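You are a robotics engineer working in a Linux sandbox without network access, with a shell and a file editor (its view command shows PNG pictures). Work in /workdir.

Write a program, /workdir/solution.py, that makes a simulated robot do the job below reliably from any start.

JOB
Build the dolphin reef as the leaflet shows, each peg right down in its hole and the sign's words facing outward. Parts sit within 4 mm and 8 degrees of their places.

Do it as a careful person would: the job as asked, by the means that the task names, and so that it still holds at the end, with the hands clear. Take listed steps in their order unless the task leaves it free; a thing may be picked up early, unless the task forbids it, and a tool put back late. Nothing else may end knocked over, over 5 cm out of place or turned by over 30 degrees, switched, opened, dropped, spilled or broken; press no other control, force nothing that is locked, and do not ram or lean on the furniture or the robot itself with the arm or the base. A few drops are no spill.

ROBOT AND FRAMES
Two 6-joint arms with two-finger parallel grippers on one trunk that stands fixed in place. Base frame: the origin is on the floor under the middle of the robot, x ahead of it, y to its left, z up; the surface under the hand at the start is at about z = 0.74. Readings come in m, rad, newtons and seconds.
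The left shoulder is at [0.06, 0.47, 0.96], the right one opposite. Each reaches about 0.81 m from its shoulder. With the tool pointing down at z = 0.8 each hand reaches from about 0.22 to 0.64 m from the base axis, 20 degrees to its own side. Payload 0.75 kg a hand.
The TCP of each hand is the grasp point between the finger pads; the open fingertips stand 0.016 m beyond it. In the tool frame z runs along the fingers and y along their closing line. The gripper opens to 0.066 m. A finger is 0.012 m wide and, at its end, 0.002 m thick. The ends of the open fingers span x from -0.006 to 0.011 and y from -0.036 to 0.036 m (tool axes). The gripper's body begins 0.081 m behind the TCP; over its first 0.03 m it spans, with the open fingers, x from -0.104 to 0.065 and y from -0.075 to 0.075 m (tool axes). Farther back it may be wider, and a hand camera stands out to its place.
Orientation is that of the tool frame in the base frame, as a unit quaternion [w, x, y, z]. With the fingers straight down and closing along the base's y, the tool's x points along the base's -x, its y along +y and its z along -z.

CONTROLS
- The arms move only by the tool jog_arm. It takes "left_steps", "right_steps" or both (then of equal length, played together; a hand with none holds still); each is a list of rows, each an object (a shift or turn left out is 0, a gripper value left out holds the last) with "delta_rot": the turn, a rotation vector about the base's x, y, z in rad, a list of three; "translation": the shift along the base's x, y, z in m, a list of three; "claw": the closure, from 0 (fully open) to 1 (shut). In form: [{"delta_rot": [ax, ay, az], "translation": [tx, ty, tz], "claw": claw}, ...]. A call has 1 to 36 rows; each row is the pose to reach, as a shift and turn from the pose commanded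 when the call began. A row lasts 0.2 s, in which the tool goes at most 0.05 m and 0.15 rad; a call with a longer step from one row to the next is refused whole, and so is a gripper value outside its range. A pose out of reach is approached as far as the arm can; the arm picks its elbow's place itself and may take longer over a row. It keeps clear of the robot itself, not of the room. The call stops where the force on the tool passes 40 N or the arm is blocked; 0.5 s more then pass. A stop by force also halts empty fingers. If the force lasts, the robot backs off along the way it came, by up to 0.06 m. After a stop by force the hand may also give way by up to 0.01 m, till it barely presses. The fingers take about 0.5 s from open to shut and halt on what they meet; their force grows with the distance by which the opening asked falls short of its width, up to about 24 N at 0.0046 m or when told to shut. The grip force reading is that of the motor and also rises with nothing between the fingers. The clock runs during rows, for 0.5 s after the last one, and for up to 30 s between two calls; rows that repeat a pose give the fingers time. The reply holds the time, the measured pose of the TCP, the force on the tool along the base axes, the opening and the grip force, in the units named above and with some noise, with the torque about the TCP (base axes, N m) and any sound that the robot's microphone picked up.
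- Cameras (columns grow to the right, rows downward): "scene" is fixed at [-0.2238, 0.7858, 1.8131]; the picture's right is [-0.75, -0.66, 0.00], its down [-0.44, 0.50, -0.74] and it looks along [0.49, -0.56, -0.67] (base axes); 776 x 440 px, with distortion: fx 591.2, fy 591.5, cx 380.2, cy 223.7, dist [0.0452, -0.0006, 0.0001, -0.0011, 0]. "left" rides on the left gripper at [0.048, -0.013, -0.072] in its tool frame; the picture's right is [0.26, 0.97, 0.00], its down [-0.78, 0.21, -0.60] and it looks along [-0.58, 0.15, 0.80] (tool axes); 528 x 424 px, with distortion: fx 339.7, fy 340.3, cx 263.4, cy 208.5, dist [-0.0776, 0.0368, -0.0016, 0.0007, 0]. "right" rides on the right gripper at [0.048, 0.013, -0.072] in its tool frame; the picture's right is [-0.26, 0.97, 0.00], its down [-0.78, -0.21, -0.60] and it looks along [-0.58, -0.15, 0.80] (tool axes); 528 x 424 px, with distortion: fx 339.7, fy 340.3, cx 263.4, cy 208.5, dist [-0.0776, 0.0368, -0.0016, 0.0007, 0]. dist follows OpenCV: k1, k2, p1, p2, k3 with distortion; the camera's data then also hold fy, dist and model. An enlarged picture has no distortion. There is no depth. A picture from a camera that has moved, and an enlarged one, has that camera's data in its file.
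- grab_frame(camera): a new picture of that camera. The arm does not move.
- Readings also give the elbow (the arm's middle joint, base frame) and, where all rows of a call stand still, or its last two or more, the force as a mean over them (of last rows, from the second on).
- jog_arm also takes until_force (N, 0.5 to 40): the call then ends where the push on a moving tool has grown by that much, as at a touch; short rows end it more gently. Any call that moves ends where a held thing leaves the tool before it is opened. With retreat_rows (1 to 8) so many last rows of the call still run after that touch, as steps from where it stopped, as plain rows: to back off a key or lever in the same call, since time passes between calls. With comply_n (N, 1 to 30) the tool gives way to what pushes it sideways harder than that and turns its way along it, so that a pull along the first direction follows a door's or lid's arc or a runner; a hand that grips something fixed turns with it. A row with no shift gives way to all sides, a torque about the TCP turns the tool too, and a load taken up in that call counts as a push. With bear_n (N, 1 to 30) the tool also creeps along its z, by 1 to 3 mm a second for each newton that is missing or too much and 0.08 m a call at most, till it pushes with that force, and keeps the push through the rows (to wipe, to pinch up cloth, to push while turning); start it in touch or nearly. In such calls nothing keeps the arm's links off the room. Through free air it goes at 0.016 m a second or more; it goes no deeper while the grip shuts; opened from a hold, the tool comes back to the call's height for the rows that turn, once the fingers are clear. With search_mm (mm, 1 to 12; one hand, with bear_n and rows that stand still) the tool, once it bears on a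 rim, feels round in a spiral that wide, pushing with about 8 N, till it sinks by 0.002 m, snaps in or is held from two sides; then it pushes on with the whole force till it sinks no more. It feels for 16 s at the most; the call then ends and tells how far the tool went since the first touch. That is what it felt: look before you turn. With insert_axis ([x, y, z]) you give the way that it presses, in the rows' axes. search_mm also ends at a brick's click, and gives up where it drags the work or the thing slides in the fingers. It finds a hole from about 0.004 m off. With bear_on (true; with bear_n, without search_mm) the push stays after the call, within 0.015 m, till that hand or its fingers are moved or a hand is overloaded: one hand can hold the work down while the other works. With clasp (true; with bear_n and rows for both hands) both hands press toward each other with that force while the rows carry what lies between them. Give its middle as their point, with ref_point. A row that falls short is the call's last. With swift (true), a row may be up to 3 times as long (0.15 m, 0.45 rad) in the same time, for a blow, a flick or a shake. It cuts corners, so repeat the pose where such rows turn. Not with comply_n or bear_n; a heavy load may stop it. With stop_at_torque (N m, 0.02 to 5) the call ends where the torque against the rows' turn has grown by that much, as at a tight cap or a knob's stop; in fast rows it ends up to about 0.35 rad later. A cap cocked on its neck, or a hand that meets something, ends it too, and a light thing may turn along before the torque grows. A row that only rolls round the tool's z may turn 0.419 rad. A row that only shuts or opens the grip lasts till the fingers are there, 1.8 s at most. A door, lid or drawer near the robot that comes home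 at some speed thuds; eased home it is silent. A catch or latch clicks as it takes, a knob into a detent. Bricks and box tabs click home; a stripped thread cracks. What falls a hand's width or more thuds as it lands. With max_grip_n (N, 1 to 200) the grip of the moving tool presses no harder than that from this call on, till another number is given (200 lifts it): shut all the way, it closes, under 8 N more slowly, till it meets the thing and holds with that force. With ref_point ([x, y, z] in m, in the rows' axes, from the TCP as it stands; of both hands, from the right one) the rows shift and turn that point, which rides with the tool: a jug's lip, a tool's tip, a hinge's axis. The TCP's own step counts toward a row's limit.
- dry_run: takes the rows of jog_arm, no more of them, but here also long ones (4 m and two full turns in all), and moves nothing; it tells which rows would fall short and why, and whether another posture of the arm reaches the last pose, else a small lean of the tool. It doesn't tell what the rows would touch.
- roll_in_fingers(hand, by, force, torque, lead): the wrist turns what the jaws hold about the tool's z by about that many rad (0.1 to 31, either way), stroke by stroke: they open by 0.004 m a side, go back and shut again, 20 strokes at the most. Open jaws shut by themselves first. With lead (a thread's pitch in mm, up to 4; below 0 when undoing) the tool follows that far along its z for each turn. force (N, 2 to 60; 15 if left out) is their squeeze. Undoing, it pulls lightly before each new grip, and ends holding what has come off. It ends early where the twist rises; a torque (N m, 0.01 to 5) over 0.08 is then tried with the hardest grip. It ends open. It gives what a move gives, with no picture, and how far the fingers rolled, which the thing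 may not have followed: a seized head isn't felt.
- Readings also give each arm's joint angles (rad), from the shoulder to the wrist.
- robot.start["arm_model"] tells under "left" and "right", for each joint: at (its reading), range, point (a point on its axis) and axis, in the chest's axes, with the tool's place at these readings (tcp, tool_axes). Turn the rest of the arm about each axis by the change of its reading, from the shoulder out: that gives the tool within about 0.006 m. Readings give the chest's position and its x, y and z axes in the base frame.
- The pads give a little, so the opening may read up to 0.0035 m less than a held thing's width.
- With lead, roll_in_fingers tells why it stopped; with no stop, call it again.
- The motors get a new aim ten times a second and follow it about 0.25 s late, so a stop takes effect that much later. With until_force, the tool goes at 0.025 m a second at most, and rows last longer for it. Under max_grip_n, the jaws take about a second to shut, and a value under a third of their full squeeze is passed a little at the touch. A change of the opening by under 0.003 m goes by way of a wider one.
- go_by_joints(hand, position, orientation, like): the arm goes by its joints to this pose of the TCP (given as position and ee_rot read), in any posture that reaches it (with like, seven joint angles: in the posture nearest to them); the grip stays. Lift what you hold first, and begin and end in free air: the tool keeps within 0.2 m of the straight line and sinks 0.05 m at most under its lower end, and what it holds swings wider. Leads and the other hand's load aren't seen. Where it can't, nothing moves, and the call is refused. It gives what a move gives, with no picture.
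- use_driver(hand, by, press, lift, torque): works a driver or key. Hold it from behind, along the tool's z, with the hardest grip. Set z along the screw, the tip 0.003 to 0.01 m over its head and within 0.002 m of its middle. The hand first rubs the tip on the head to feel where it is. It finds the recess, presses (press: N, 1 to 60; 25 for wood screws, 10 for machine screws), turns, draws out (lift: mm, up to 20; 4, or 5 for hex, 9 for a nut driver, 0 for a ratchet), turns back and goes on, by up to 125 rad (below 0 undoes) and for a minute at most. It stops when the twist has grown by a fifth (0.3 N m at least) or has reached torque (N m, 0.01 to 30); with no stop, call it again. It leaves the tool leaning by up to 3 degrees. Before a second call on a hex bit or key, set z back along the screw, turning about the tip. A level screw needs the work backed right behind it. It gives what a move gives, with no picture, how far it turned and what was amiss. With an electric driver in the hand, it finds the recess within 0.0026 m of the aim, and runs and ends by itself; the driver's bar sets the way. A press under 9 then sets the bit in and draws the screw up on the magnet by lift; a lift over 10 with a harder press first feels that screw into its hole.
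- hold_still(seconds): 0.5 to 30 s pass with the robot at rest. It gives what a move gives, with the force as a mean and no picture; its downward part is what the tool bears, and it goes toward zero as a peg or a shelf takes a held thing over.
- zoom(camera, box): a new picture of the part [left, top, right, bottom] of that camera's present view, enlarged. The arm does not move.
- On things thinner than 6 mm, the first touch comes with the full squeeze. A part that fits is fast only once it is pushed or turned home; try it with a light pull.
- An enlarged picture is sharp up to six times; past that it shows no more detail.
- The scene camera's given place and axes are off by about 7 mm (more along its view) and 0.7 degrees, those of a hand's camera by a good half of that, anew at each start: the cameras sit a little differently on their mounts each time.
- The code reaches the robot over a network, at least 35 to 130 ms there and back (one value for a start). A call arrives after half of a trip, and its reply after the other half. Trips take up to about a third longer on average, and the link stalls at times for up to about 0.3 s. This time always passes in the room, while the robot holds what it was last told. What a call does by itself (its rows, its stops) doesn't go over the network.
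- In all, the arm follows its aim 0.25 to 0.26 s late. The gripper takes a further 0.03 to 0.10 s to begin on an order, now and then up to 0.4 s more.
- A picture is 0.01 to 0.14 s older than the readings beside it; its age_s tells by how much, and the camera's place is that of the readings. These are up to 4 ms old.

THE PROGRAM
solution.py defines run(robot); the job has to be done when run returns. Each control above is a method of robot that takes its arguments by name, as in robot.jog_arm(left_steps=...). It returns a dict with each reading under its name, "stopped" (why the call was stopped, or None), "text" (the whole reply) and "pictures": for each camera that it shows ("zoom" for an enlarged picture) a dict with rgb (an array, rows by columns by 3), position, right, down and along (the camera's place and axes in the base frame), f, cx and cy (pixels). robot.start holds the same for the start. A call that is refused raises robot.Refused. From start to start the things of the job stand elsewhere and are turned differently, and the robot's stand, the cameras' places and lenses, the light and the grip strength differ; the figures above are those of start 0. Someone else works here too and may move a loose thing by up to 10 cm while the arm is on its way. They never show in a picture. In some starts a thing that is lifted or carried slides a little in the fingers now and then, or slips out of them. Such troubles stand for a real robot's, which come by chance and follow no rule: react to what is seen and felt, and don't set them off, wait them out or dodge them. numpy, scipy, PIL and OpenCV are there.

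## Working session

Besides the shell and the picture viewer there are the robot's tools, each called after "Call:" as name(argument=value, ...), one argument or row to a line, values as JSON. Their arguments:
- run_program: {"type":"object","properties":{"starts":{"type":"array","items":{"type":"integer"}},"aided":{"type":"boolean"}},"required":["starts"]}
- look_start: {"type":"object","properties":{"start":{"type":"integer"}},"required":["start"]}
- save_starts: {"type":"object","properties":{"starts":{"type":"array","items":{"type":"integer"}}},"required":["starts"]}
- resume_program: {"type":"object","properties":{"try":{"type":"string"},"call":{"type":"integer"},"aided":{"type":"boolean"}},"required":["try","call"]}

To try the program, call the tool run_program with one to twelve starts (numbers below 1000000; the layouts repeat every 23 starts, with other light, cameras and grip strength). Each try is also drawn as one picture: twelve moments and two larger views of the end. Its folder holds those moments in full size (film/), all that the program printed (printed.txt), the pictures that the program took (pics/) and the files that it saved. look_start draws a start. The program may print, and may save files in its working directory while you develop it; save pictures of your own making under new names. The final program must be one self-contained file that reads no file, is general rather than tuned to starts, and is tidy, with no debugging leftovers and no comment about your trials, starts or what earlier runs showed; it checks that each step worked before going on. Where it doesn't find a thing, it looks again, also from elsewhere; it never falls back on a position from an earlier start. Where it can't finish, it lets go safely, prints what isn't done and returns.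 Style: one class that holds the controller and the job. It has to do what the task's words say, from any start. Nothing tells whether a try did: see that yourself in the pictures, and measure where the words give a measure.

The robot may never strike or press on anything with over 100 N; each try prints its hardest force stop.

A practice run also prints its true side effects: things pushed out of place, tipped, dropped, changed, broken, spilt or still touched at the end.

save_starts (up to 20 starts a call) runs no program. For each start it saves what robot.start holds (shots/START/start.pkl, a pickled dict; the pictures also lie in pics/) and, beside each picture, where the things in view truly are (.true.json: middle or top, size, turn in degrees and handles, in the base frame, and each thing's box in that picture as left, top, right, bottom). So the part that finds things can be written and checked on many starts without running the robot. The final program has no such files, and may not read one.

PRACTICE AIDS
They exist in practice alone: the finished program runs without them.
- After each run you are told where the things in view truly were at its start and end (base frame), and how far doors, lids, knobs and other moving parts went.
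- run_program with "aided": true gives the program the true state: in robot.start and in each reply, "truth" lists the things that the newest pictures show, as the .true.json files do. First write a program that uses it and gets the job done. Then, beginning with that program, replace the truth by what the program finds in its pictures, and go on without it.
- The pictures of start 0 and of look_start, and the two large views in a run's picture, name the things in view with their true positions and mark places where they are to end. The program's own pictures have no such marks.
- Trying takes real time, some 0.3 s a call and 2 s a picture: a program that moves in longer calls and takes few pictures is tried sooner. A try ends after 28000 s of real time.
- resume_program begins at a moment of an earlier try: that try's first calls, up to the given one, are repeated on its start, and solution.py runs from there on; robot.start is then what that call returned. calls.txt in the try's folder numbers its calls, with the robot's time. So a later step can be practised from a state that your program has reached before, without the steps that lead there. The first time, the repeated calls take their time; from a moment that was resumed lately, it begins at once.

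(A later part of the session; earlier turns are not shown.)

```bash
cd /workdir && cat src/c_vision.py src/d_arms.py
```

```text
# ---------------------------------------------------------------- pictures

# Paints in log chroma (red/green, green/blue): hue in degrees, spread across it, least and most saturation.
PAINTS = {
    "blue": (213, 0.16, 0.30, 2.5), "green": (134, 0.17, 0.28, 2.0), "pink": (-17, 0.15, 0.28, 1.2),
    "orange": (46, 0.11, 0.62, 2.0), "dolphin": (50, 0.10, 0.45, 1.3), "turtle": (54, 0.11, 0.25, 1.2),
    "base": (41, 0.10, 0.18, 1.0), "board": (61, 0.07, 0.18, 0.7), "peg": (57, 0.10, 0.25, 1.0),
    "sign": (72, 0.06, 0.06, 0.27), "black": (0, 0.14, -0.12, 0.12),
}


def table_white(rgb):
    """The colour cast of a picture, from its bright and pale parts."""
    pixels = cv2.blur(rgb, (5, 5))[::4, ::4].reshape(-1, 3) + 1.0
    top = pixels.max(1)
    pale = pixels[(pixels.min(1) > 0.64 * top) & (top >= np.median(top)) & (top < 252)]
    return np.median(pale / pale.mean(1)[:, None], 0) if len(pale) > 50 else np.ones(3)


def make_view(camera, picture, white):
    image = (picture["rgb"] / white).astype(np.float32)
    return SimpleNamespace(camera=camera, image=image, f=picture["f"], blurred={},
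                           centre=np.array([picture["cx"], picture["cy"]]) - 0.38,
                           size=np.array(image.shape[1::-1]))


def project(view, points):
    """Pixels of points given in the camera's frame."""
    return view.centre + view.f * points[..., :2] / np.maximum(points[..., 2:], 1e-3)


def blurred(view, step):
    if step not in view.blurred:
        view.blurred[step] = cv2.GaussianBlur(view.image, (0, 0), 0.25 + 0.45 * step)
    return view.blurred[step]


def likeness(colours, paint):
    """How well colours fit a paint, from 0 to 1."""
    hue, spread, least, most = PAINTS[paint]
    logs = np.log(colours + 6)
    a, b = logs[..., 0] - logs[..., 1], logs[..., 1] - logs[..., 2]
    c, s = np.float32(np.cos(hue * DEG)), np.float32(np.sin(hue * DEG))
    along, across = a * c + b * s, b * c - a * s
    top = np.maximum(np.maximum(colours[..., 0], colours[..., 1]), colours[..., 2])
    beyond = np.maximum(0, np.maximum(least * top / (top + 12) - along, along - most))
    fit = np.exp(-0.5 * (np.square(across / spread) + np.square(beyond / 0.07)))
    return fit / (1 + (top / 95) ** 6) if paint == "black" else fit


def edge_likeness(inside, outside, paint):
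    """How well the colours on both sides of an edge fit the border of that paint."""
    if paint in ("hole", "stripe"):
        contrast = np.log((outside.sum(-1) + 30) / (inside.sum(-1) + 30))
        if paint == "hole":
            return np.clip(0.05 + 2.2 * contrast, 0.03, 1)
        return np.clip(-4 * contrast, 0, 1) * (0.2 + 0.8 * likeness(outside, "blue"))
    return (0.04 + 0.96 * likeness(inside, paint)) * (1 - 0.55 * likeness(outside, paint))


def find_edges(view, pixels, normals, paints, step, count=9):
    """Edges along each pixel's normal, up to count steps away: their offsets and strengths."""
    stops = np.arange(-count - 3, count + 4) * step
    tangents = normals[:, ::-1] * (1, -1)
    line = pixels[:, None] + stops[:, None] * normals[:, None]
    lines = np.concatenate([line + k * step * tangents[:, None] for k in (-1.5, 0, 1.5)]).astype(np.float32)
    colours = cv2.remap(blurred(view, step), lines, None, cv2.INTER_LINEAR, borderMode=cv2.BORDER_REPLICATE)
    left, middle, right = colours.reshape(3, len(pixels), -1, 3)
    profile = (left + middle + right) / 3
    rise = profile[:, 2:] - profile[:, :-2]
    slope = norm(2 * rise - rise.mean(-1, keepdims=True))
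    before, here, after = slope[:, 1:-3], slope[:, 2:-2], slope[:, 3:-1]
    offsets = stops[3:-3] + step * np.clip(0.5 * (after - before) / (2 * here - before - after + 1e-6), -1, 1)
    floor = 7 + 0.07 * profile[:, 3:-3].mean(-1)
    strength = here ** 2 / (here ** 2 + floor ** 2 + 3 * np.square(right - left)[:, 3:-3].sum(-1))
    strength *= (here >= before) & (here > after)
    for paint in set(paints):
        rows, k = paints == paint, 1 if paint == "stripe" else 2
        strength[rows] *= edge_likeness(profile[rows, 3 - k:-3 - k], profile[rows, 3 + k:k - 3], paint)
    return offsets, strength


def edge_maps(view, paint, step):
    """For 12 outward directions, how much each place of the shrunk picture looks like the paint's border."""
    if (paint, step) not in view.blurred:
        image = cv2.resize(blurred(view, step), None, fx=1 / step, fy=1 / step, interpolation=cv2.INTER_LINEAR)
        size, maps = image.shape[1::-1], []
        moved = [cv2.warpAffine(image, np.array([[1, 0, -1.2 * np.cos(a)], [0, 1, -1.2 * np.sin(a)]]), size,
                                borderMode=cv2.BORDER_REPLICATE) for a in np.arange(12) * np.pi / 6]
        change = [np.square(moved[k] - moved[k - 6]) @ np.ones(3, np.float32) for k in range(6)]
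        floor = np.square(8 + 0.1 * image[..., 1])
        for k in range(12):
            strength = change[k % 6] / (change[k % 6] + floor + 2 * change[(k + 3) % 6])
            strength = cv2.dilate(strength * edge_likeness(moved[k - 6], moved[k], paint), np.ones((3, 3)))
            maps.append(cv2.GaussianBlur(strength, (0, 0), 1.0))
        view.blurred[paint, step] = np.array(maps)
    return view.blurred[paint, step]


def shift_scores(view, pixels, normals, paints, step, count):
    """Mean border likeness of an outline for every shift of up to count steps each way."""
    scores = np.zeros((2 * count + 1, 2 * count + 1), np.float32)
    cells = np.round((pixels + 0.5) / step - 0.5).astype(int) - count
    turns = np.round(np.arctan2(normals[:, 1], normals[:, 0]) * 6 / np.pi).astype(int) % 12
    for (u, v), turn, paint in zip(cells.tolist(), turns.tolist(), paints.tolist()):
        patch = edge_maps(view, paint, step)[turn, max(v, 0):max(v + len(scores), 0), max(u, 0):max(u + len(scores), 0)]
        top, left = max(-v, 0), max(-u, 0)
        scores[top:top + patch.shape[0], left:left + patch.shape[1]] += patch - 0.15
    return 0.15 + scores / max(len(pixels), 1)


def pixel_gradients(view, T, points, normals):
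    """Pixels and pixel normals of outline points, and how a twist of the body moves them along the normals."""
    seen, out = apply(T, points), normals @ T[:3, :3].T
    flat = norm(out[:, :2])[:, None]
    gain = view.f / np.maximum(seen[:, 2:], 1e-3) / flat
    return project(view, seen), out[:, :2] / flat, gain * np.hstack([normals, np.cross(points, normals)])


def match_edges(offsets, strength, expected, width):
    """The likeliest edge near each expected offset: how far off it lies and how sure it is."""
    weights = strength * np.exp(-0.5 * np.square((offsets - expected[:, None]) / width))
    sharp = weights ** 2
    return (sharp * offsets).sum(1) / (sharp.sum(1) + 1e-12) - expected, weights.max(1)


def camera_pose(picture):
    u, _, v = np.linalg.svd(np.column_stack([picture["right"], picture["down"], picture["along"]]))
    return pose(u @ v, picture["position"])


def in_sight(screens, eye, points, skip=None):
    """Which points can be seen from the eye past the solids and balls."""
    solids, centres, radii = screens
    rays, lengths = unit(points - eye), norm(points - eye)
    along = rays @ (centres - eye).T
    hidden = (np.square(centres - eye).sum(1) - along ** 2 < radii ** 2) & (along > 0) & (along < lengths[:, None])
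    clear = ~hidden.any(1)
    for name, (solid, T) in solids.items():
        if name != skip and np.any(norm(np.cross(rays[clear], apply(T, solid.centre) - eye)) < solid.radius):
            grow = -0.6 * MM if solid.radius > 0.12 else 0.6 * MM
            clear[clear] = ray_depths(solid, apply(inv(T), eye), rays[clear] @ T[:3, :3], grow) > lengths[clear]
    return clear


def rough_matches(traces, cov, random):
    """Changes of the states that bring outlines near their edges in one view, and the step to go on with."""
    view, pixels = traces[0].view, np.vstack([t.pixels for t in traces])
    J = np.vstack([t.gradients @ t.lift for t in traces])
    doubt = np.sqrt(((J @ cov) * J).sum(1).mean())
    if doubt < 4:
        return [np.zeros(len(cov))], 1 if doubt < 1 else 2 if doubt < 2.5 else 3
    values, vectors = np.linalg.eigh(cov)
    changes = random.normal(size=(80, len(cov))) * np.sqrt(np.abs(values)) @ vectors.T
    changes *= np.linspace(0, 1.5, len(changes))[:, None] ** 0.5
    step = int(np.clip(norm(pixels.std(0)) / 22, 2, 4))
    count = int(min(4 * doubt / step + 2, 50))
    offsets = np.stack(np.meshgrid(*[np.arange(-count, count + 1) * step] * 2), -1)
    paints, found = np.concatenate([t.paints for t in traces]), []
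    for change in changes:
        moved = [pixel_gradients(view, t.pose @ from_twist(t.lift @ change), t.points, t.normals) for t in traces]
        places, directions = np.vstack([m[0] for m in moved]), np.vstack([m[1] for m in moved])
        back = (pixels - places).mean(0)
        if any(norm(places + back - other[3]).mean() < 0.6 * step for other in found):
            continue
        scores = shift_scores(view, places + back, directions, paints, step, count)
        scores -= 0.005 * np.square(offsets / doubt).sum(-1)
        best = back + offsets.reshape(-1, 2)[scores.argmax()]
        found.append((scores.max(), change, directions @ best, places + back))
    found.sort(key=lambda match: -match[0])
    gain = np.linalg.solve(50 * np.eye(len(cov)) + cov @ J.T @ J, cov @ J.T)
    return [np.zeros(len(cov))] + [change + gain @ miss for _, change, miss, _ in found[:3]], step


def edge_update(traces, cov, change, step):
    """One round of the Kalman update: the new change of the states, their covariance, and each point's sureness."""
    lift = np.vstack([t.lift for t in traces])
    spread = lift @ cov @ lift.T + np.diag(np.tile(np.repeat([0.08 * MM, 0.05 * DEG], 3) ** 2, len(traces)))
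    edges = [find_edges(t.view, t.pixels, t.directions, t.paints, step) for t in traces]
    anchor = twists = (lift @ change).reshape(-1, 6)
    for width in (4, 3, 2.5, 2, 1.5, 1.5):
        blocks, pulls, sureness = [], [], []
        for trace, (offsets, strength), twist, start in zip(traces, edges, twists, anchor):
            miss, sure = match_edges(offsets, strength, trace.gradients @ (twist - start), width * step)
            rough = np.where(trace.paints == "base", 0.5, 0.12) * MM / trace.pixel_size
            weights = sure ** 2 / (4 * (0.25 * step ** 2 + rough ** 2))
            blocks.append(trace.gradients.T @ (trace.gradients * weights[:, None]))
            pulls.append(trace.gradients.T @ (weights * miss) + blocks[-1] @ twist)
            sureness.append(sure)
        information = block_diag(*blocks)
        blend = np.linalg.inv(np.eye(len(spread)) + information @ spread)
        pull = blend @ np.concatenate(pulls)
        twists = (spread @ pull).reshape(-1, 6)
    shrink = cov @ lift.T @ blend @ information @ lift @ cov
    return cov @ lift.T @ pull, cov - (shrink + shrink.T) / 2, sureness


# ---------------------------------------------------------------- the arms

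HANDS = ("left", "right")
OTHER = {"left": "right", "right": "left"}
SIDE = {"left": -1.0, "right": 1.0}
SHOULDERS = {hand: np.array([0.06, -0.47 * SIDE[hand], 0.96]) for hand in HANDS}
UPPER_ARM, FOREARM, HAND_LENGTH, CRANK = 0.30585, 0.3, 0.1997, 0.196
JOINTS_LOW = np.array([-1.2, -0.9, 0.42, -2.9, 0.2, -2.98])
JOINTS_HIGH = np.array([1.7, 1.2, 2.7, 2.9, 2.12, 2.98])
REST = {"left": np.array([0.0, -0.3, 1.7, 0, 1.5, 0]), "right": np.array([0.25, -0.3, 1.7, 0, 1.5, 0])}
WIDE_OPEN = 66 * MM
FINGERTIP = np.array([4.5, 0, 15]) * MM


def read_pose(reply, hand):
    return pose(Rotation.from_quat(np.roll(reply[f"{hand}_ee_rot"], -1)).as_matrix(), reply[f"{hand}_position"])


def arm_links(hand, q):
    """The places of shoulder, elbow and wrist, the joints' axes and the tool's pose at joint angles q."""
    s, q = SIDE[hand], np.moveaxis(q, -1, 0)
    waist = rz(s * q[0])
    forearm = waist @ ry(q[1] + q[2]) @ rz(s * q[3])
    tool = forearm @ ry(q[4]) @ rz(s * q[5])
    elbow = SHOULDERS[hand] + UPPER_ARM * (waist @ ry(q[1] + CRANK))[..., 2]
    wrist = elbow + FOREARM * forearm[..., 2]
    axes = [s * waist[..., 2], waist[..., 1], waist[..., 1], s * forearm[..., 2], forearm[..., 1], s * tool[..., 2]]
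    places = np.broadcast_arrays(SHOULDERS[hand], SHOULDERS[hand], elbow, wrist, wrist, wrist)
    return np.stack(places, -2), np.stack(axes, -2), pose(tool, wrist + HAND_LENGTH * tool[..., 2])


def tool_pose(hand, q):
    return arm_links(hand, q)[2]


def joint_twists(hand, q):
    """How each joint moves the tool, as twists in the tool's frame."""
    places, axes, T = arm_links(hand, q)
    return adjoint(inv(T)) @ np.hstack([np.cross(places, axes), axes]).T


def read_joints(reply, hand):
    """The joint angles, made finer than their encoders' steps by the reading of the tool's pose."""
    q = np.delete(reply[f"{hand}_joint angles"], 2)
    J, miss = joint_twists(hand, q), to_twist(inv(tool_pose(hand, q)) @ read_pose(reply, hand))
    return q + J.T @ np.linalg.solve(J @ J.T + np.diag(np.repeat([0.2, 3.5], 3) ** 2), miss)


def solve_arm(hand, T):
    """The joint angles for tool poses, elbow up; not a number where a pose is too far."""
    s, wrist = SIDE[hand], T[..., :3, 3] - HAND_LENGTH * T[..., :3, 2] - SHOULDERS[hand]
    cosine = (np.square(wrist).sum(-1) - UPPER_ARM ** 2 - FOREARM ** 2) / (2 * UPPER_ARM * FOREARM)
    bend = np.arccos(np.where(np.abs(cosine) <= 1, cosine, np.nan))
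    bearing = np.arctan2(wrist[..., 1], wrist[..., 0])
    lean = np.arctan2(norm(wrist[..., :2]), wrist[..., 2])
    lean = lean - np.arctan2(FOREARM * np.sin(bend), UPPER_ARM + FOREARM * cosine)
    M = np.swapaxes(rz(bearing) @ ry(lean + bend), -1, -2) @ T[..., :3, :3]
    return np.stack([s * bearing, lean - CRANK, bend + CRANK, s * np.arctan2(M[..., 1, 2], M[..., 0, 2]),
                     np.arccos(np.clip(M[..., 2, 2], -1, 1)), s * np.arctan2(M[..., 2, 1], -M[..., 2, 0])], -1)


def joint_room(q):
    """How far joint angles are from their nearest limit; below 0 where they cannot be taken."""
    return np.nan_to_num(np.minimum(q - JOINTS_LOW, JOINTS_HIGH - q).min(-1), nan=-1)


def posture_cost(q):
    """Grows near the joints' limits, with a stretched elbow and with a straight or twisted wrist."""
    near = np.exp(-np.maximum(0, np.minimum(q - JOINTS_LOW, JOINTS_HIGH - q)) / (0.1, 0.06, 0.2, 0.2, 0.15, 0.12))
    return np.where(joint_room(q) > 0, 3 * near.sum(-1) + 0.15 * q[..., 3] ** 2, np.inf)


def joint_loads(hand, q):
    """The torques of the arm's own weight."""
    places, axes, T = arm_links(hand, q)
    shoulder, elbow, wrist = (places[..., k, :] for k in (0, 2, 3))
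    loads = np.zeros(np.shape(q))
    for newtons, centre, joints in ((7.8, 0.3 * shoulder + 0.7 * elbow, 2), (7.4, 0.4 * elbow + 0.6 * wrist, 3),
                                    (7.4, wrist + 0.09 * T[..., :3, 2], 6)):
        loads[..., :joints] += (np.cross(centre[..., None, :] - places, -newtons * UP) * axes).sum(-1)[..., :joints]
    return loads


def friction_lead(hand, q, way):
    """How far the command must lie beyond q for the joints to get there from that way (-1 to 1)."""
    loads = joint_loads(hand, q)
    friction = (3, 9.5, 6.5, 2, 3, 3) + np.abs(loads) * (0, 1.45, 0, 0, 0, 0)
    return (way * friction - (0, 3.3, 6.5, 0, 0, 0) - loads * (0, 2.9, 0, 15, 9, 0)) / 1000


@functools.lru_cache(None)
def hand_balls(hand):
    """Balls (x, y, z, radius) that cover the shut gripper, and which way each goes as it opens."""
    balls = []
    for z in (15, 12, 7, 0, -9, -20, -33, -50, -68):
        back = min(16 - z, 66)
        radius = min(0.9 + 0.17 * back, 12)
        for x in np.linspace(radius - 0.5 - 0.37 * back, 9.5 + 0.2 * back + 7 * (z < -45) - radius, 3):
            balls += [(x, side * (0.1 * back + radius), z, radius, side) for side in (-1, 1)]
    balls += [(x, y, -97, 22, 0) for x in (-4, 13) for y in (-60, -30, 0, 30, 60)]
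    balls += [(0, -22, -142, 36, 0), (0, 22, -142, 36, 0), (0, 0, -190, 42, 0), (-50, 0, -138, 32, 0),
              (-86, -8, -116, 29, 0), (-86, 8, -116, 29, 0), (56, 15 * SIDE[hand], -82, 15, 0)]
    balls = np.array(balls)
    return balls[:, :3] * MM, balls[:, 3] * MM, np.outer(balls[:, 4], (0, 0.5, 0))


def gripper_balls(hand, T, opening):
    centres, radii, parting = hand_balls(hand)
    return apply(T, centres + np.asarray(opening)[..., None, None] * parting), radii


def arm_balls(hand, q):
    places = arm_links(hand, q)[0]
    shoulder, elbow, wrist = (places[..., k:k + 1, :] for k in (0, 2, 3))
    knee = shoulder + 0.3 * (rz(SIDE[hand] * q[..., 0]) @ ry(q[..., 1]))[..., None, :, 2]
    shares = np.linspace(0, 1, 7)[:, None]
    centres = np.concatenate([shoulder + shares[1:] * (knee - shoulder), elbow + shares[:-1] * (wrist - elbow)], -2)
    return centres, np.full(12, 0.05)


def ball_gaps(centres, radii, others, other_radii):
    """The least gap between sets of balls and one other set."""
    squares = np.square(centres).sum(-1)[..., None] + np.square(others).sum(-1) - 2 * centres @ others.T
    return (np.sqrt(np.abs(squares)) - radii[:, None] - other_radii).min((-1, -2))


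# ---------------------------------------------------------------- grips

# The tool's pose in the part's frame before the fingers shut and after, the part's width there, and the opening.
GRIP = np.dtype([("pose", float, (4, 4)), ("hold", float, (4, 4)), ("width", float), ("opening", float),
                 ("cost", float)])


def pinches(part):
    """Where the fingertips may pinch a part, in mm: the middle, the span between them, the cost of holding it so."""
    def flat(thickness, faces, rims):
        return ([((x, 0, z), (0, thickness, 0), cost) for x, z, cost in faces]
                + [(((a + x) / 2, 0, (b + z) / 2), (x - a, 0, z - b), cost) for a, b, x, z, cost in rims])

    if part.endswith("wave"):
        top = {"short": 58, "medium": 92, "tall": 125}[part.split()[0]]
        return flat(18, [(-1, z, z / 35) for z in np.linspace(13, top - 10, top // 18)] + [(18, top - 10, top / 20)],
                    [(-15, z, 10, z, 0.8 + z / 35) for z in {58: (22,), 92: (36, 54), 125: (45, 62, 80)}[top]]
                    + [(-15, top - 16, 30, top - 16, 1 + top / 35), (-13, top - 6, 28.5, top - 20, 2 + top / 35)])
    if part.endswith("dolphin"):
        scale, rise = {"small": (0.772, 1.7), "medium": (1, 0), "large": (1.257, -1.9)}[part.split()[0]]
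        spots = ((2, 20, 24, 0.3), (14, 23.4, 22.5, 0.2), (-12, 15.7, 21, 0.3), (24, 24.7, 21, 0.1), (-25, 11, 17, 0.5))
        return [((scale * x, 0, scale * z + rise), ry(-slope) @ rx(roll) @ (0, scale * width, 0), abs(x) / 8)
                for x, z, width, slope in spots for roll in (np.arange(-2, 4) * np.pi / 6 if abs(x) > 20 else (0,))]
    if part == "turtle":
        return [((-1.5, 0, 14.5), rz(slew) @ rx(roll) @ (0, 36, 0), 3 * abs(roll) + 2 * abs(slew))
                for roll in (0, -0.25, 0.25) for slew in (0, -0.4, 0.4)] + [((26, 0, 15), (0, 10, 0), 12)]
    if part == "sign":
        return flat(8, [(x, 14, abs(x) / 8) for x in (0, -14, 14, -28, 28)], [(x, 0, x, 26, 9) for x in (-31, 31)])
    faces, rims = {
        "seaweed": ([(0, 11), (0, 20), (0, 34), (0, 48), (0, 60)], [(-13, 26, 13, 26), (-18, 52, 12.5, 36)]),
        "pink coral": ([(0, 11), (0, 20), (0, 32), (18, 21)], [(-25, 25, 25, 25), (-15.3, 36.2, 17.7, 14.1)]),
        "orange coral": ([(0, 11), (0, 20), (0, 32), (0, 44), (25, 30)],
                         [(-30.5, 34, 30.5, 34), (-19.5, 43.4, 27.5, 24.4), (-2.8, 50.5, 27, 23.6)])}[part]
    faces, rims = {*faces, *((-x, z) for x, z in faces)}, {*rims, *((-x, z, -a, b) for a, b, x, z in rims)}
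    return flat(12, [(x, z, z / 25 + abs(x) / 10) for x, z in sorted(faces)],
                [(a, b, x, z, 2.5 + abs(z - b) / 25) for a, b, x, z in sorted(rims)])


def grip_openings(field, grips):
    """How wide the fingers open to come in past the part's own shape; 0 where they cannot."""
    openings, way_in = np.zeros(len(grips)), grips.pose @ shift(0, 0, -np.arange(0, 60, 6)[:, None] * MM)
    for spare in (5, 12, 20):
        opening = np.minimum(grips.width + spare * MM, WIDE_OPEN)
        centres, radii = gripper_balls("right", way_in, opening)
        openings = np.where((distances(field, centres) - radii).min((0, 2)) > (0.5 + spare / 8) * MM, opening, openings)
    return openings


def make_grips(part, field):
    """The tool's poses in the part's frame at which the gripper can come in and shut on it."""
    grips, deeper = [], 4 * MM if part in ROUND_PARTS else 0
    length, width = LEAFLET[part][2]
    for middle, span, cost in pinches(part) + [((0, 0, -7), (length, 0, 0), 6), ((0, 0, -7), (0, width, 0), 5)]:
        down = unit(np.cross(span, np.cross(span, (0.001, 0, 1))))
        facing = np.column_stack([np.cross(unit(span), down), unit(span), down])
        for angle, flip in itertools.product(np.arange(0, 360, 5 if part == "turtle" else 10) * DEG, (0, np.pi)):
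            T = pose(facing @ ry(angle) @ rz(flip), np.array(middle) * MM) @ shift(*deeper * UP - FINGERTIP)
            grips.append((T, T, norm(span) * MM, 0, cost))
    grips = np.rec.array(grips, GRIP)
    grips.opening = grip_openings(field, grips)
    grips.cost += 0.1 * (20 - (grips.opening - grips.width) / MM)
    centres, radii = gripper_balls("right", grips.pose, grips.width)
    slack = np.where(radii < 3 * MM, 2.5 * MM, 1.2 * MM)
    return grips[(grips.opening > 0) & np.all(distances(field, centres) > radii - slack, 1)]


def askew(grips, field, slew):
    """The same grips come at from one side, so that the part turns a little as the fingers shut."""
    grips, pivots = grips.copy(), pose(np.eye(3), apply(grips.pose, FINGERTIP[None])[:, 0])
    grips.pose = pivots @ pose(rz(slew)) @ inv(pivots) @ grips.pose
    grips.width += 20 * MM * abs(slew)
    grips.opening = grip_openings(field, grips)
    grips.width -= 20 * MM * abs(slew)
    return grips


def tightness(gaps, least):
    """The cost of passing things with such gaps."""
    return np.where(gaps > least, 3 * np.exp(np.minimum(least - gaps, 0) / (4 * MM)), np.inf)


# ---------------------------------------------------------------- the bench

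TABLE = 0.74
PEG_LENGTH = 13 * MM
ROUND_PARTS = ("turtle", "small dolphin", "medium dolphin", "large dolphin")
PLANTS = ("seaweed", "pink coral", "orange coral")
FIXTURES = ("base", "coral board", "dolphin board")
FINGERS = {f"{hand} finger {side:+}": (hand, side) for hand in HANDS for side in (-1, 1)}
NODES = ["scene", *HANDS, *(f"{hand} {what}" for hand in HANDS for what in ("arm", "camera")), *FINGERS, *SHAPES]
SLOTS = {name: slice(6 * k, 6 * k + 6) for k, name in enumerate(NODES)}
BEND_SLOTS = {hand: slice(6 * len(NODES) + 12 * k, 6 * len(NODES) + 12 * k + 12) for k, hand in enumerate(HANDS)}
STATES = 6 * len(NODES) + 24

# Where the parts are set up to dry, in their boards' frames.
DRYING = {
    "orange coral": ("coral board", (-50, -85, 0)), "pink coral": ("coral board", (50, -85, 0)),
    "sign": ("dolphin board", (-58, -85, 0)), "large dolphin": ("dolphin board", (0, 90, 28)),
    "medium dolphin": ("dolphin board", (-52, 5, 28)), "small dolphin": ("dolphin board", (76, 5, 28)),
}
# Room that the arms keep out of, in the base's frame; the robot's stand is in the robot's.
KEEP_OUT = {
    "leaflet": [(x, y, z) for x in (-250, 170) for y, z in ((138, -42), (230, 223), (240, 223), (335, -42))],
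    "parcel": block((290, 450), (225, 355), (-42, 50)),
    "other kit": block((-950, -560), (-160, 130), (-42, 20)),
    "side wall": block((625, 900), (-900, 600), (-100, 1200)),
    "stand": block((-300, 200), (-700, 700), (600, 835)),
}
OPAQUE = ("leaflet", "parcel", "stand")
STANDOFF = 0.065
HANDOVER_COST = 5
POOR_FIT, GOOD_FIT, SURE_FIT = 0.18, 0.43, 0.55
LOOKOUTS = [("right", -0.42, 2), ("right", -0.12, 10), ("left", 0.26, 0), ("left", 0.43, -3),
            ("right", -0.28, 0), ("left", 0.11, -22), ("right", -0.5, -3)]
PEG_TIP = shift(0, 0, -PEG_LENGTH)
```

```bash
cd /workdir && cat src/e_belief.py src/f_motion.py
```

```text
class Trouble(Exception):
    """A step did not work out."""


class ReefBuilder:
    """Builds the dolphin reef.

    One Kalman filter holds where the cameras, hands and things truly are. Each of them is a node with a pose in
    its parent's frame; pictures correct the nodes by matching the outlines of their shapes to edges.
    """

    def __init__(self, robot):
        self.robot = robot
        self.solids = {name: make_solid(*shape) for name, shape in SHAPES.items()}
        self.fields = {name: distance_field(solid) for name, solid in self.solids.items()}
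        self.corners = {part: spread_points(self.solids[part].verts, 40) for part in LEAFLET}
        self.grips = {part: make_grips(part, self.fields[part]) for part in LEAFLET}
        self.rests = {part: rest_turns(self.solids[part], self.fields[part]) for part in LEAFLET}
        self.solids.update({name: make_solid(*finger_shape(side)) for name, (_, side) in FINGERS.items()})
        self.zones = {name: make_solid([(points, "")]) for name, points in KEEP_OUT.items()}
        self.whites = {camera: table_white(picture["rgb"]) for camera, picture in robot.start["pictures"].items()}
        self.local, self.parent, self.cov = {}, {}, np.zeros((STATES, STATES))
        self.bends = {hand: np.zeros(12) for hand in HANDS}
        self.joints, self.opening, self.aim, self.grip = {}, {}, {}, {}
        self.riders = {part: (board, shift(*np.array(at) * MM)) for part, (board, at) in DRYING.items()}
        self.bench, self.last_seen, self.done = None, None, []
        self.random = np.random.default_rng(0)
        self.put("scene", None, camera_pose(robot.start["pictures"]["scene"]), (7, 7, 12), 0.7)
        for hand in HANDS:
            self.aim[hand] = read_pose(robot.start, hand)
            self.put(f"{hand} arm", None, shift(*SHOULDERS[hand]), 1.2, 0.12)
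            self.put(hand, f"{hand} arm", np.eye(4), 0.6, 0.2)
            mount = inv(self.aim[hand]) @ camera_pose(robot.start["pictures"][hand])
            self.put(f"{hand} camera", hand, mount, (2.5, 2.5, 4.5), 0.3)
            offsets, sags = (12, 14, 14, 45, 35, 50), (0, 2, 4, 10, 8, 0)
            self.cov[BEND_SLOTS[hand], BEND_SLOTS[hand]] = np.diag(np.square(np.r_[offsets, sags] / 1000))
        self.read(robot.start)

    # ------------------------------------------------------------ where things are

    def put(self, name, parent, local, mm, degrees):
        """Sets a node anew, with that much doubt."""
        self.local[name], self.parent[name] = local, parent
        self.cov[SLOTS[name]] = self.cov[:, SLOTS[name]] = 0
        self.loosen(name, mm, degrees)

    def loosen(self, name, mm, degrees, axes=np.eye(4)):
        """Adds doubt to a node, along and about the axes of a frame given in the node's own."""
        spread = adjoint(axes) * np.r_[np.ones(3) * mm * MM, np.ones(3) * degrees * DEG]
        self.cov[SLOTS[name], SLOTS[name]] += spread @ spread.T

    def place(self, name):
        """The node's pose in the robot's base frame."""
        if name is None:
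            return np.eye(4)
        if name in HANDS:
            return self.true_pose(name, self.joints[name])
        return self.place(self.parent[name]) @ self.local[name]

    def sensitivity(self, name):
        """How the filter's states move the node, as a twist in its own frame."""
        if name is None:
            return np.zeros((6, STATES))
        J = self.sensitivity(self.parent[name])
        if name in HANDS:
            J = adjoint(inv(self.place(name)) @ self.place(self.parent[name])) @ J
            twists = joint_twists(name, self.joints[name] + self.bending(name, self.joints[name]))
            J[:, BEND_SLOTS[name]] = np.hstack([twists, twists * joint_loads(name, self.joints[name])])
        else:
            J = adjoint(inv(self.local[name])) @ J
        J[:, SLOTS[name]] += np.eye(6)
        return J

    def relative(self, name, frame):
        """The node's pose in another's frame, and how the states move it there."""
        T = inv(self.place(frame)) @ self.place(name)
        return T, self.sensitivity(name) - adjoint(inv(T)) @ self.sensitivity(frame)

    def doubt(self, name, frame):
        """The standard error of the node's position in another's frame, along the worst direction."""
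        J = self.relative(name, frame)[1][:3]
        return np.sqrt(np.linalg.eigvalsh(J @ self.cov @ J.T)[-1])

    def attach(self, name, parent):
        """From now on the node moves with this parent."""
        change = np.eye(STATES)
        self.local[name], change[SLOTS[name]] = self.relative(name, parent)
        self.parent[name], self.cov = parent, change @ self.cov @ change.T

    def belief(self):
        return dict(self.local), dict(self.parent), dict(self.bends), self.cov.copy()

    def believe(self, belief, change=None):
        """Returns to a belief, with its states changed by so much."""
        self.local, self.parent, self.bends, self.cov = (part.copy() for part in belief)
        if change is not None:
            self.local = {name: T @ from_twist(change[SLOTS[name]]) for name, T in self.local.items()}
            self.bends = {hand: bends + change[BEND_SLOTS[hand]] for hand, bends in self.bends.items()}

    def bending(self, hand, q):
        """How far the joints truly are from their readings."""
        return self.bends[hand][:6] + self.bends[hand][6:] * joint_loads(hand, q)

    def true_pose(self, hand, q):
        footing = self.local[f"{hand} arm"] @ shift(*-SHOULDERS[hand])
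        return footing @ tool_pose(hand, q + self.bending(hand, q)) @ self.local[hand]

    def joints_for(self, hand, T):
        """The joint readings at which the tool truly has this pose."""
        footing = self.local[f"{hand} arm"] @ shift(*-SHOULDERS[hand])
        q = solve_arm(hand, inv(footing) @ T @ inv(self.local[hand]))
        return q - self.bending(hand, q - self.bends[hand][:6])

    def read(self, reply):
        """Takes in a reply's readings; what was learnt about a hand's momentary error fades as it moves."""
        for hand in HANDS:
            q = read_joints(reply, hand)
            keep, slot = np.exp(-norm(q - self.joints.get(hand, q)) / 1.5), SLOTS[hand]
            self.local[hand] = from_twist(keep * to_twist(self.local[hand]))
            self.cov[slot] *= keep
            self.cov[:, slot] *= keep
            self.loosen(hand, *np.sqrt(1 - keep ** 2) * np.array([0.6, 0.2]))
            self.joints[hand], self.opening[hand] = q, max(reply[f"{hand}_opening"], 0)
        for finger, (hand, side) in FINGERS.items():
            self.put(finger, hand, shift(0, side * self.opening[hand] / 2, 0), (0, 0.2, 0), 0)

    def things(self):
        return [name for name in SHAPES if name in self.local]

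    def held(self, hand):
        return next((part for part in LEAFLET if self.parent.get(part) == hand), None)

    def middle(self, name):
        return apply(self.place(name), self.solids[name].centre)

    def zone_places(self):
        """The poses of the room that is kept out of, as far as they are known."""
        bench = self.place("base") if self.bench is None and "base" in self.local else self.bench
        return {name: bench for name in self.zones if bench is not None} | {"stand": np.eye(4)}

    def balls(self, hand, q=None, opening=None):
        """Balls that cover a hand and its arm, as they are or at other joint readings."""
        q = self.joints[hand] if q is None else q
        front = gripper_balls(hand, self.true_pose(hand, q), self.opening[hand] if opening is None else opening)
        rear = arm_balls(hand, q)
        return np.concatenate([front[0], rear[0]], -2), np.concatenate([front[1], rear[1]])

    # ------------------------------------------------------------ seeing

    def look(self, camera, at=None, size=None):
        """A picture about so high around a point, or the camera's whole view."""
        lens = self.robot.start["pictures"][camera]
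        node = camera if camera == "scene" else f"{camera} camera"
        whole = np.array(lens["rgb"].shape[1::-1])
        middle = half = whole / 2
        if at is not None:
            seen = apply(inv(self.place(node)), at)
            scale = lens["f"] / max(seen[2], 0.02)
            half = half * np.clip(scale * size / whole[1], 1 / 6, 1)
            middle = np.clip((lens["cx"], lens["cy"]) + scale * seen[:2], half, whole - half)
        reply = self.robot.zoom(camera=camera, box=np.r_[middle - half, middle + half].round().astype(int).tolist())
        if camera in HANDS:
            self.loosen(camera, 0.15, 0.07)
        return make_view(node, reply["pictures"]["zoom"], self.whites[camera])

    def screens(self, camera):
        """All that can hide something from a camera: solids with their poses, and the arms' balls."""
        solids = {name: (self.solids[name], self.place(name)) for name in self.things() + list(FINGERS)}
        solids.update({name: (self.zones[name], T) for name, T in self.zone_places().items() if name in OPAQUE})
        centres, radii = map(np.concatenate, zip(*(self.balls(h) for h in HANDS if camera != f"{h} camera")))
        return solids, centres[radii > 13 * MM], radii[radii > 13 * MM]

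    def trace(self, view, name, screens, spacing=5):
        """The points of a node's outline that the view should show, or None."""
        solid, camera = self.solids[name], self.place(view.camera)
        T = inv(camera) @ screens[0][name][1]
        centre = apply(T, solid.centre)
        depth = max(centre[2], 0.06)
        if centre[2] < -solid.radius or name not in FINGERS and np.any(
                np.abs(project(view, centre) - view.size / 2) > view.size / 2 + 1.5 * view.f * solid.radius / depth):
            return None
        pitch = max(spacing * depth / view.f, 0.8 * MM) * (2 if name in FIXTURES else 1)
        points, normals, edges = outline(solid, inv(T)[:3, 3], pitch)
        pixels, directions, gradients = pixel_gradients(view, T, points, normals)
        shown = np.all((pixels > 4) & (pixels < view.size - 5), 1) & (apply(T, points)[:, 2] > 0.03)
        shown[shown] = in_sight(screens, camera[:3, 3], apply(camera @ T, points[shown]), name)
        if shown.sum() < 10:
            return None
        return SimpleNamespace(
            view=view, name=name, pose=T, lift=self.relative(name, view.camera)[1], share=shown.mean(),
            points=points[shown], normals=normals[shown], pixels=pixels[shown], directions=directions[shown],
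            gradients=gradients[shown], paints=solid.paint[edges[shown]], pixel_size=depth / view.f)

    def traces(self, views, names, spacing=5):
        screens = {camera: self.screens(camera) for camera in {view.camera for view in views}}
        traces = (self.trace(view, name, screens[view.camera], spacing) for view in views for name in names)
        return [trace for trace in traces if trace]

    def fit(self, views, names, least=POOR_FIT):
        """Matches the nodes' outlines to the views; gives how well they fit, and keeps a good enough fit."""
        traces = self.traces(views, names, 9)
        if not traces:
            return 0
        prior, results, lift = self.belief(), [], max(traces, key=lambda trace: len(trace.points)).lift
        changes, step = rough_matches([t for t in traces if t.view is traces[0].view], self.cov, self.random)
        spread = lift @ self.cov @ lift.T + 1e-8 * np.eye(6)
        for change in changes:
            quality, change = self.refine(views, names, prior, change, step)
            surprise = lift @ change @ np.linalg.solve(spread, lift @ change)
            results.append((quality - 0.002 * min(surprise, 60), quality, self.belief()))
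            if quality > 0.65:
                break
        _, quality, belief = max(results, key=lambda result: result[0])
        self.believe(belief if quality >= least else prior)
        return quality

    def refine(self, views, names, prior, change, step):
        """An iterated Kalman update from edges, from coarse to fine."""
        for step in [s for s in (6, 4, 3, 2) if s <= step and (s == step or s % 2 == 0)] + [1] * (1 + (step > 1)):
            self.believe(prior, change)
            traces = self.traces(views, names, 5 if step == 1 else 7)
            if not traces:
                return 0, change
            change, cov, sureness = edge_update(traces, self.cov, change, step)
        self.believe(prior, change)
        self.cov = cov
        return np.concatenate(sureness).mean(), change

    # ------------------------------------------------------------ moving

    def free_room(self, points, radii, ignore=()):
        """How far sets of balls stay from the table, the things and the room that is kept out of."""
        gaps = points[..., 2] - TABLE
        for name, T in self.zone_places().items():
            planes = self.zones[name].planes[0] @ inv(T)
            gaps = np.minimum(gaps, (points @ planes[:, :3].T + planes[:, 3]).max(-1))
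        for name in self.things():
            if name not in ignore:
                solid, local = self.solids[name], apply(inv(self.place(name)), points)
                near = norm(local - np.clip(local, solid.verts.min(0), solid.verts.max(0))) < radii + 0.03
                gaps[near] = np.minimum(gaps[near], distances(self.fields[name], local[near]))
        return np.minimum((gaps - radii).min(-1), 0.03)

    def clearance(self, hand, q, opening=None, ignore=(), alone=False):
        """How far an arm and its load stay from everything at joint readings q; alone leaves out the other arm."""
        part, (points, radii) = self.held(hand), self.balls(hand, q, opening)
        if part and part not in ignore:
            load = apply(self.true_pose(hand, q) @ self.local[part], self.corners[part])
            points, radii = np.concatenate([points, load], -2), np.r_[radii, np.full(load.shape[-2], MM)]
        gaps = self.free_room(points, radii, (part, *ignore))
        return gaps if alone else np.minimum(gaps, ball_gaps(points, radii, *self.balls(OTHER[hand])))

    def route(self, hand, goal):
        """Postures through which an arm gets to the goal with room to spare."""
        ends = np.array([self.joints[hand], goal])
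        poses, tight = self.true_pose(hand, ends), self.clearance(hand, ends)
        if tight[1] < -3 * MM:
            raise Trouble(f"there is no room for the {hand} arm")
        detours = [shift(-back, 0, up) @ poses @ shift(0, 0, -out)
                   for back, up, out in ((0, 0.04, 0), (0, 0, 0.06), (0.03, 0.1, 0), (0.1, 0.16, 0))]
        posts = np.vstack([ends, REST[hand], *(self.joints_for(hand, T) for T in detours)])
        for scatter in (0, 0.15, 0.35):
            pairs = posts[self.random.integers(len(posts), size=(2, 40 if scatter else 0))]
            posts = np.vstack([posts, pairs.mean(0) + scatter * self.random.normal(size=pairs[0].shape)])
            posts = np.vstack([ends, posts[2:][joint_room(posts[2:]) > 0]])
            posts = np.vstack([ends, posts[2:][self.clearance(hand, posts[2:]) > 8 * MM]])
            lengths = norm((posts[:, None] - posts) * (3, 3, 2, 1, 1, 0.5)) + 0.2
            checked = set()
            while len(checked) < 250:
                before = dijkstra(lengths, indices=1, return_predecessors=True)[1]
                if before[0] < 0:
                    break
                stops = [0]
                while stops[-1] != 1:
                    stops.append(before[stops[-1]])
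                for a, b in set(zip(stops, stops[1:])) - checked:
                    checked.add((a, b))
                    path = np.linspace(posts[a], posts[b], int(lengths[a, b] * 14) + 3)
                    away = norm(tool_pose(hand, path)[:, None, :3, 3] - tool_pose(hand, ends)[:, :3, 3])
                    if np.any(self.clearance(hand, path) < np.minimum(0.018, (tight + 0.12 * away).min(1) - 3 * MM)):
                        lengths[a, b] = lengths[b, a] = 0
                        break
                else:
                    return posts[stops[1:]]
        raise Trouble(f"the {hand} arm has no free way")

    def send(self, hand, aims, opening=None):
        """Commands the tool through poses, one a row."""
        aims = list(aims)
        while aims:
            start, rows = self.aim[hand], []
            while aims and len(rows) < 36 and (not rows or norm(np.array(rows[-1]["delta_rot"])) < 1.5):
                self.aim[hand] = T = aims.pop(0)
                rows.append({"translation": (T - start)[:3, 3].tolist(),
                             "delta_rot": rotvec(T[:3, :3] @ start[:3, :3].T).tolist()})
                if opening is not None:
                    rows[-1]["claw"] = float(np.clip(1 - opening / WIDE_OPEN, 0, 1))
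            reply = self.robot.jog_arm(**{f"{hand}_steps": rows})
            self.read(reply)
            if reply["stopped"]:
                self.aim[hand] = read_pose(reply, hand)
                raise Trouble(f"the {hand} arm was stopped: {reply['stopped']}")

    def follow(self, hand, path, relax=True):
        """Leads the joints through a path of readings, ahead of their friction; relaxed, they do not creep on."""
        path = np.vstack([self.joints[hand], path])
        if np.any(joint_room(path[1:]) < min(joint_room(path[0]), 0) - 0.06):
            raise Trouble(f"the {hand} arm cannot reach that far")
        stages = list(zip(path[1:], np.clip(np.diff(path, axis=0) * min(len(path) - 1, 4) / 0.0015, -1, 1)))
        aims = [self.aim[hand]]
        for q, way in stages + relax * [stages[-1], (path[-1], 0)]:
            aims += pose_steps(aims[-1], tool_pose(hand, q + friction_lead(hand, q, way)), 0.048, 0.14)
        self.send(hand, aims[1:])

    def travel(self, hand, goal):
        """Takes an arm through free air to a posture; the other makes way unless it holds something."""
        path, other = [self.joints[hand]], OTHER[hand]
        if joint_room(goal) < -0.06:
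            raise Trouble(f"the {hand} arm cannot reach that far")
        if goal is not REST[hand] and not self.held(other):
            if ball_gaps(*self.balls(hand, np.linspace(path[0], goal, 12)[3:]), *self.balls(other)).min() < 0.08:
                self.travel(other, REST[other])
        for post in self.route(hand, goal):
            poses = tool_pose(hand, np.linspace(path[-1], post, 9))
            strides = np.array([to_twist(T) for T in inv(poses[:-1]) @ poses[1:]])
            rows = int(8 * max(norm(strides[:, :3]).max() / 0.03, norm(strides[:, 3:]).max() / 0.095)) + 2
            path += list(path[-1] + (post - path[-1]) * ease(rows)[:, None])
        self.follow(hand, path[1:])

    def glide(self, hand, goal, stride=0.012, relax=True):
        """Moves the tool along a straight line to a true pose, slowing down at the end."""
        line = pose_steps(self.place(hand), goal, stride / 3, 0.02)
        self.follow(hand, self.joints_for(hand, np.array(line[-4::-3][::-1] + line[-2:])), relax)

    def set_opening(self, hand, opening):
        self.send(hand, [self.aim[hand]] * 3, opening)

    def take_up_command(self, hand):
        """Commands the arm's present pose outright, so that the next rows start from a known one."""
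        T = tool_pose(hand, self.joints[hand] + friction_lead(hand, self.joints[hand], 0))
        quaternion = np.roll(Rotation.from_matrix(T[:3, :3]).as_quat(), 1)
        self.read(self.robot.go_by_joints(hand=hand, position=T[:3, 3].tolist(), orientation=quaternion.tolist(),
                                          like=np.insert(self.joints[hand], 2, 0).tolist()))
        self.aim[hand] = T
```

```bash
cd /workdir && cat src/g_plan.py
```

```text
    # ------------------------------------------------------------ planning

    def seat(self, part):
        """The pose in which a part is right down in its hole; a plant may stand either way round."""
        on, at, _ = LEAFLET[part]
        T = self.place(on) @ shift(*np.array(at) * MM)
        backwards = part in PLANTS and part in self.local and self.place(part)[:3, 0] @ T[:3, 0] < 0
        return T @ pose(rz(np.pi * backwards))

    def grip_costs(self, hand, part, T, grips):
        """How awkward each grip is for taking or leaving the part at a pose; infinite where it cannot be done."""
        tools = T @ grips.pose
        q = self.joints_for(hand, np.array([tools, shift(0, 0, 0.035) @ tools, tools @ shift(0, 0, -0.02),
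                                            tools @ shift(0, 0, -STANDOFF)]))
        costs = np.where((np.abs(q - q[0]).max((0, 2)) < 0.9) & (grips.opening > 0), posture_cost(q).max(0), np.inf)
        able = np.isfinite(costs)
        if able.any():
            gaps = self.clearance(hand, q[:, able], grips.opening[able], (part,), alone=True).min(0)
            costs[able] += tightness(gaps, 0 if self.held(hand) else 2 * MM)
        return costs

    def meeting_costs(self, hand, part, meetings, grips):
        """How awkward each grip is with the part at each of some poses in the air."""
        tools = meetings[:, None] @ grips.pose
        q = self.joints_for(hand, tools)
        costs = posture_cost(q)
        able = costs < 3
        behind, (centres, radii, _) = self.joints_for(hand, tools[able] @ shift(0, 0, -STANDOFF)), hand_balls(hand)
        gaps = self.free_room(apply(tools[able], centres[-17::2]), radii[-17::2], (part,))
        smooth = np.abs(behind - q[able]).max(1) < 0.7
        costs[able] = np.maximum(costs[able], posture_cost(behind)) + tightness(gaps * smooth, 0.02)
        return np.where(able, costs, np.inf)

    def plan_onward(self, hand, part, grips, handovers):
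        """For each grip, the best way to the part's hole: its cost, where to carry the part, and the next grip."""
        seats = self.seat(part) @ pose(rz(np.pi * np.arange(1 + (part in PLANTS))))
        costs = np.array([self.grip_costs(hand, part, T, grips) for T in seats]) + grips.cost + grips.pose[:, 2, 0]
        plans = [(column.min(), seats[column.argmin()], None) for column in costs.T]
        if not handovers:
            return plans
        later = np.array([plan[0] for plan in self.plan_onward(OTHER[hand], part, self.grips[part], handovers - 1)])
        ranked = np.argsort(later)[:np.isfinite(later).sum()]
        if not len(ranked):
            return plans
        tried = np.r_[ranked[:90], self.random.permutation(ranked[90:])[:90]]
        takes, later = self.grips[part][tried], later[tried] + HANDOVER_COST
        heights = self.random.uniform(0.9, 1.06, 250)
        meetings = shift(0.33, 0, heights) @ pose(Rotation.random(len(heights), self.random).as_matrix())
        meetings = meetings @ shift(*-self.solids[part].centre)
        giving = self.meeting_costs(hand, part, meetings, grips) + 6 * (heights[:, None] - 0.9) + 0.2 * grips.cost
        taking = self.meeting_costs(OTHER[hand], part, meetings, takes) + later
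        takers = gripper_balls(OTHER[hand], takes.pose, takes.width)
        for k in np.flatnonzero(costs.min(0) > later.min()):
            gaps = ball_gaps(*takers, *gripper_balls(hand, grips[k].pose, grips[k].width))
            totals = giving[:, k, None] + taking + tightness(gaps, 4 * MM)
            meeting, take = np.unravel_index(totals.argmin(), totals.shape)
            if totals.min() < plans[k][0]:
                plans[k] = totals.min(), meetings[meeting], takes[take]
        return plans

    def plan_pick(self, part):
        """The hand and the grip with which a part is best taken from where it is."""
        grips, slews = self.grips[part], np.array([0, -0.2, 0.2, -0.4, 0.4][:1 if self.parent[part] else 5])
        variants, best = [askew(grips, self.fields[part], slew) for slew in slews], (np.inf, None, None)
        picks = {hand: np.array([self.grip_costs(hand, part, self.place(part), variant) for variant in variants])
                 + 12 * np.abs(slews)[:, None] for hand in HANDS}
        for handovers, (hand, costs) in itertools.product(range(5), picks.items()):
            able = np.flatnonzero(costs.min(0) + handovers * (HANDOVER_COST + 2) < best[0])
            if len(able):
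                totals = costs[:, able] + [plan[0] for plan in self.plan_onward(hand, part, grips[able], handovers)]
                slew, k = np.unravel_index(totals.argmin(), totals.shape)
                if totals.min() < best[0]:
                    best = totals.min(), hand, variants[slew][able[k]]
        if best[1] is None:
            raise Trouble(f"no hand can get the {part} to its hole")
        return best

    def plan_next(self, hand, part):
        """Where to carry a part as the hand now holds it, and the other hand's grip if that is to take it there."""
        best = (np.inf, None, None)
        for handovers in (0, 1, 1, 2, 3, 4):
            if handovers * (HANDOVER_COST + 2) < best[0]:
                best = min(best, *self.plan_onward(hand, part, self.present_grip(hand), handovers), key=lambda p: p[0])
        if best[0] == np.inf:
            raise Trouble(f"the {part} cannot get to its hole as it is held")
        return best[1:]

    def present_grip(self, hand):
        """The grip with which a hand holds its part, as a list of one."""
        grip, T = self.grip[hand], inv(self.local[self.held(hand)])
        return np.rec.array([(T, T, grip.width, grip.opening, grip.cost)], GRIP)

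    def plan_laying(self, hand):
        """A free place on the table where the hand can leave its part at rest."""
        part, grip = self.held(hand), self.present_grip(hand)
        solid = self.solids[part]
        spots = np.array([(x, -SIDE[hand] * y, TABLE) for x in (0.3, 0.35, 0.4) for y in np.arange(-0.1, 0.4, 0.05)])
        room = self.free_room(spots[:, None] + 0.1 * UP, np.array([0.06]), (part,))
        spots = spots[np.argsort(0.003 * self.random.normal(size=len(spots)) - room)[:8]]
        poses = [resting(solid, rz(self.random.uniform(0, 2 * np.pi)) @ R, spot)
                 for spot in spots for R in self.rests[part] for _ in range(10)]
        costs = [self.grip_costs(hand, part, T, grip)[0] + 30 * (apply(T, solid.centre)[2] - TABLE) for T in poses]
        if min(costs) == np.inf:
            raise Trouble(f"there is no place to lay the {part} down")
        return poses[np.argmin(costs)]

    def viewpoint(self, hand, points, skip=None, distance=0.2, dislike=lambda sight: 0):
        """A posture in which the hand's camera sees the points, or None; dislike rates the lines of sight."""
        grid = np.meshgrid(np.arange(0, 360, 15) * DEG, np.array([12, 22, 35, 50, 70]) * DEG,
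                           distance * np.array([1, 1.4, 2]), np.arange(0, 360, 20) * DEG, indexing="ij")
        bearing, dip, far, roll = (values.reshape(-1, 18) for values in grid)
        R = rz(bearing) @ ry(np.pi / 2 + dip) @ rz(roll)
        eyes = points.mean(0) - far[..., None] * R[..., 2]
        q = self.joints_for(hand, pose(R @ rx(-0.33), eyes) @ inv(self.local[f"{hand} camera"]))
        costs = 0.5 * posture_cost(q) + 0.1 * np.nan_to_num(norm(q - self.joints[hand])) + 4 * far + dislike(R[..., 2])
        screens, best = self.screens(f"{hand} camera"), (np.inf, None)
        for k in np.argsort(costs.min(1)):
            if costs[k].min() >= best[0]:
                break
            hidden = 1 - in_sight(screens, eyes[k, 0], points, skip).mean()
            able = costs[k] + 5 * hidden < best[0]
            if hidden < 0.6 and able.any():
                able[able] = self.clearance(hand, q[k, able]) > 0.025
                if able.any():
                    best = costs[k, able].min() + 5 * hidden, q[k, able][costs[k, able].argmin()]
        return best[1]
```

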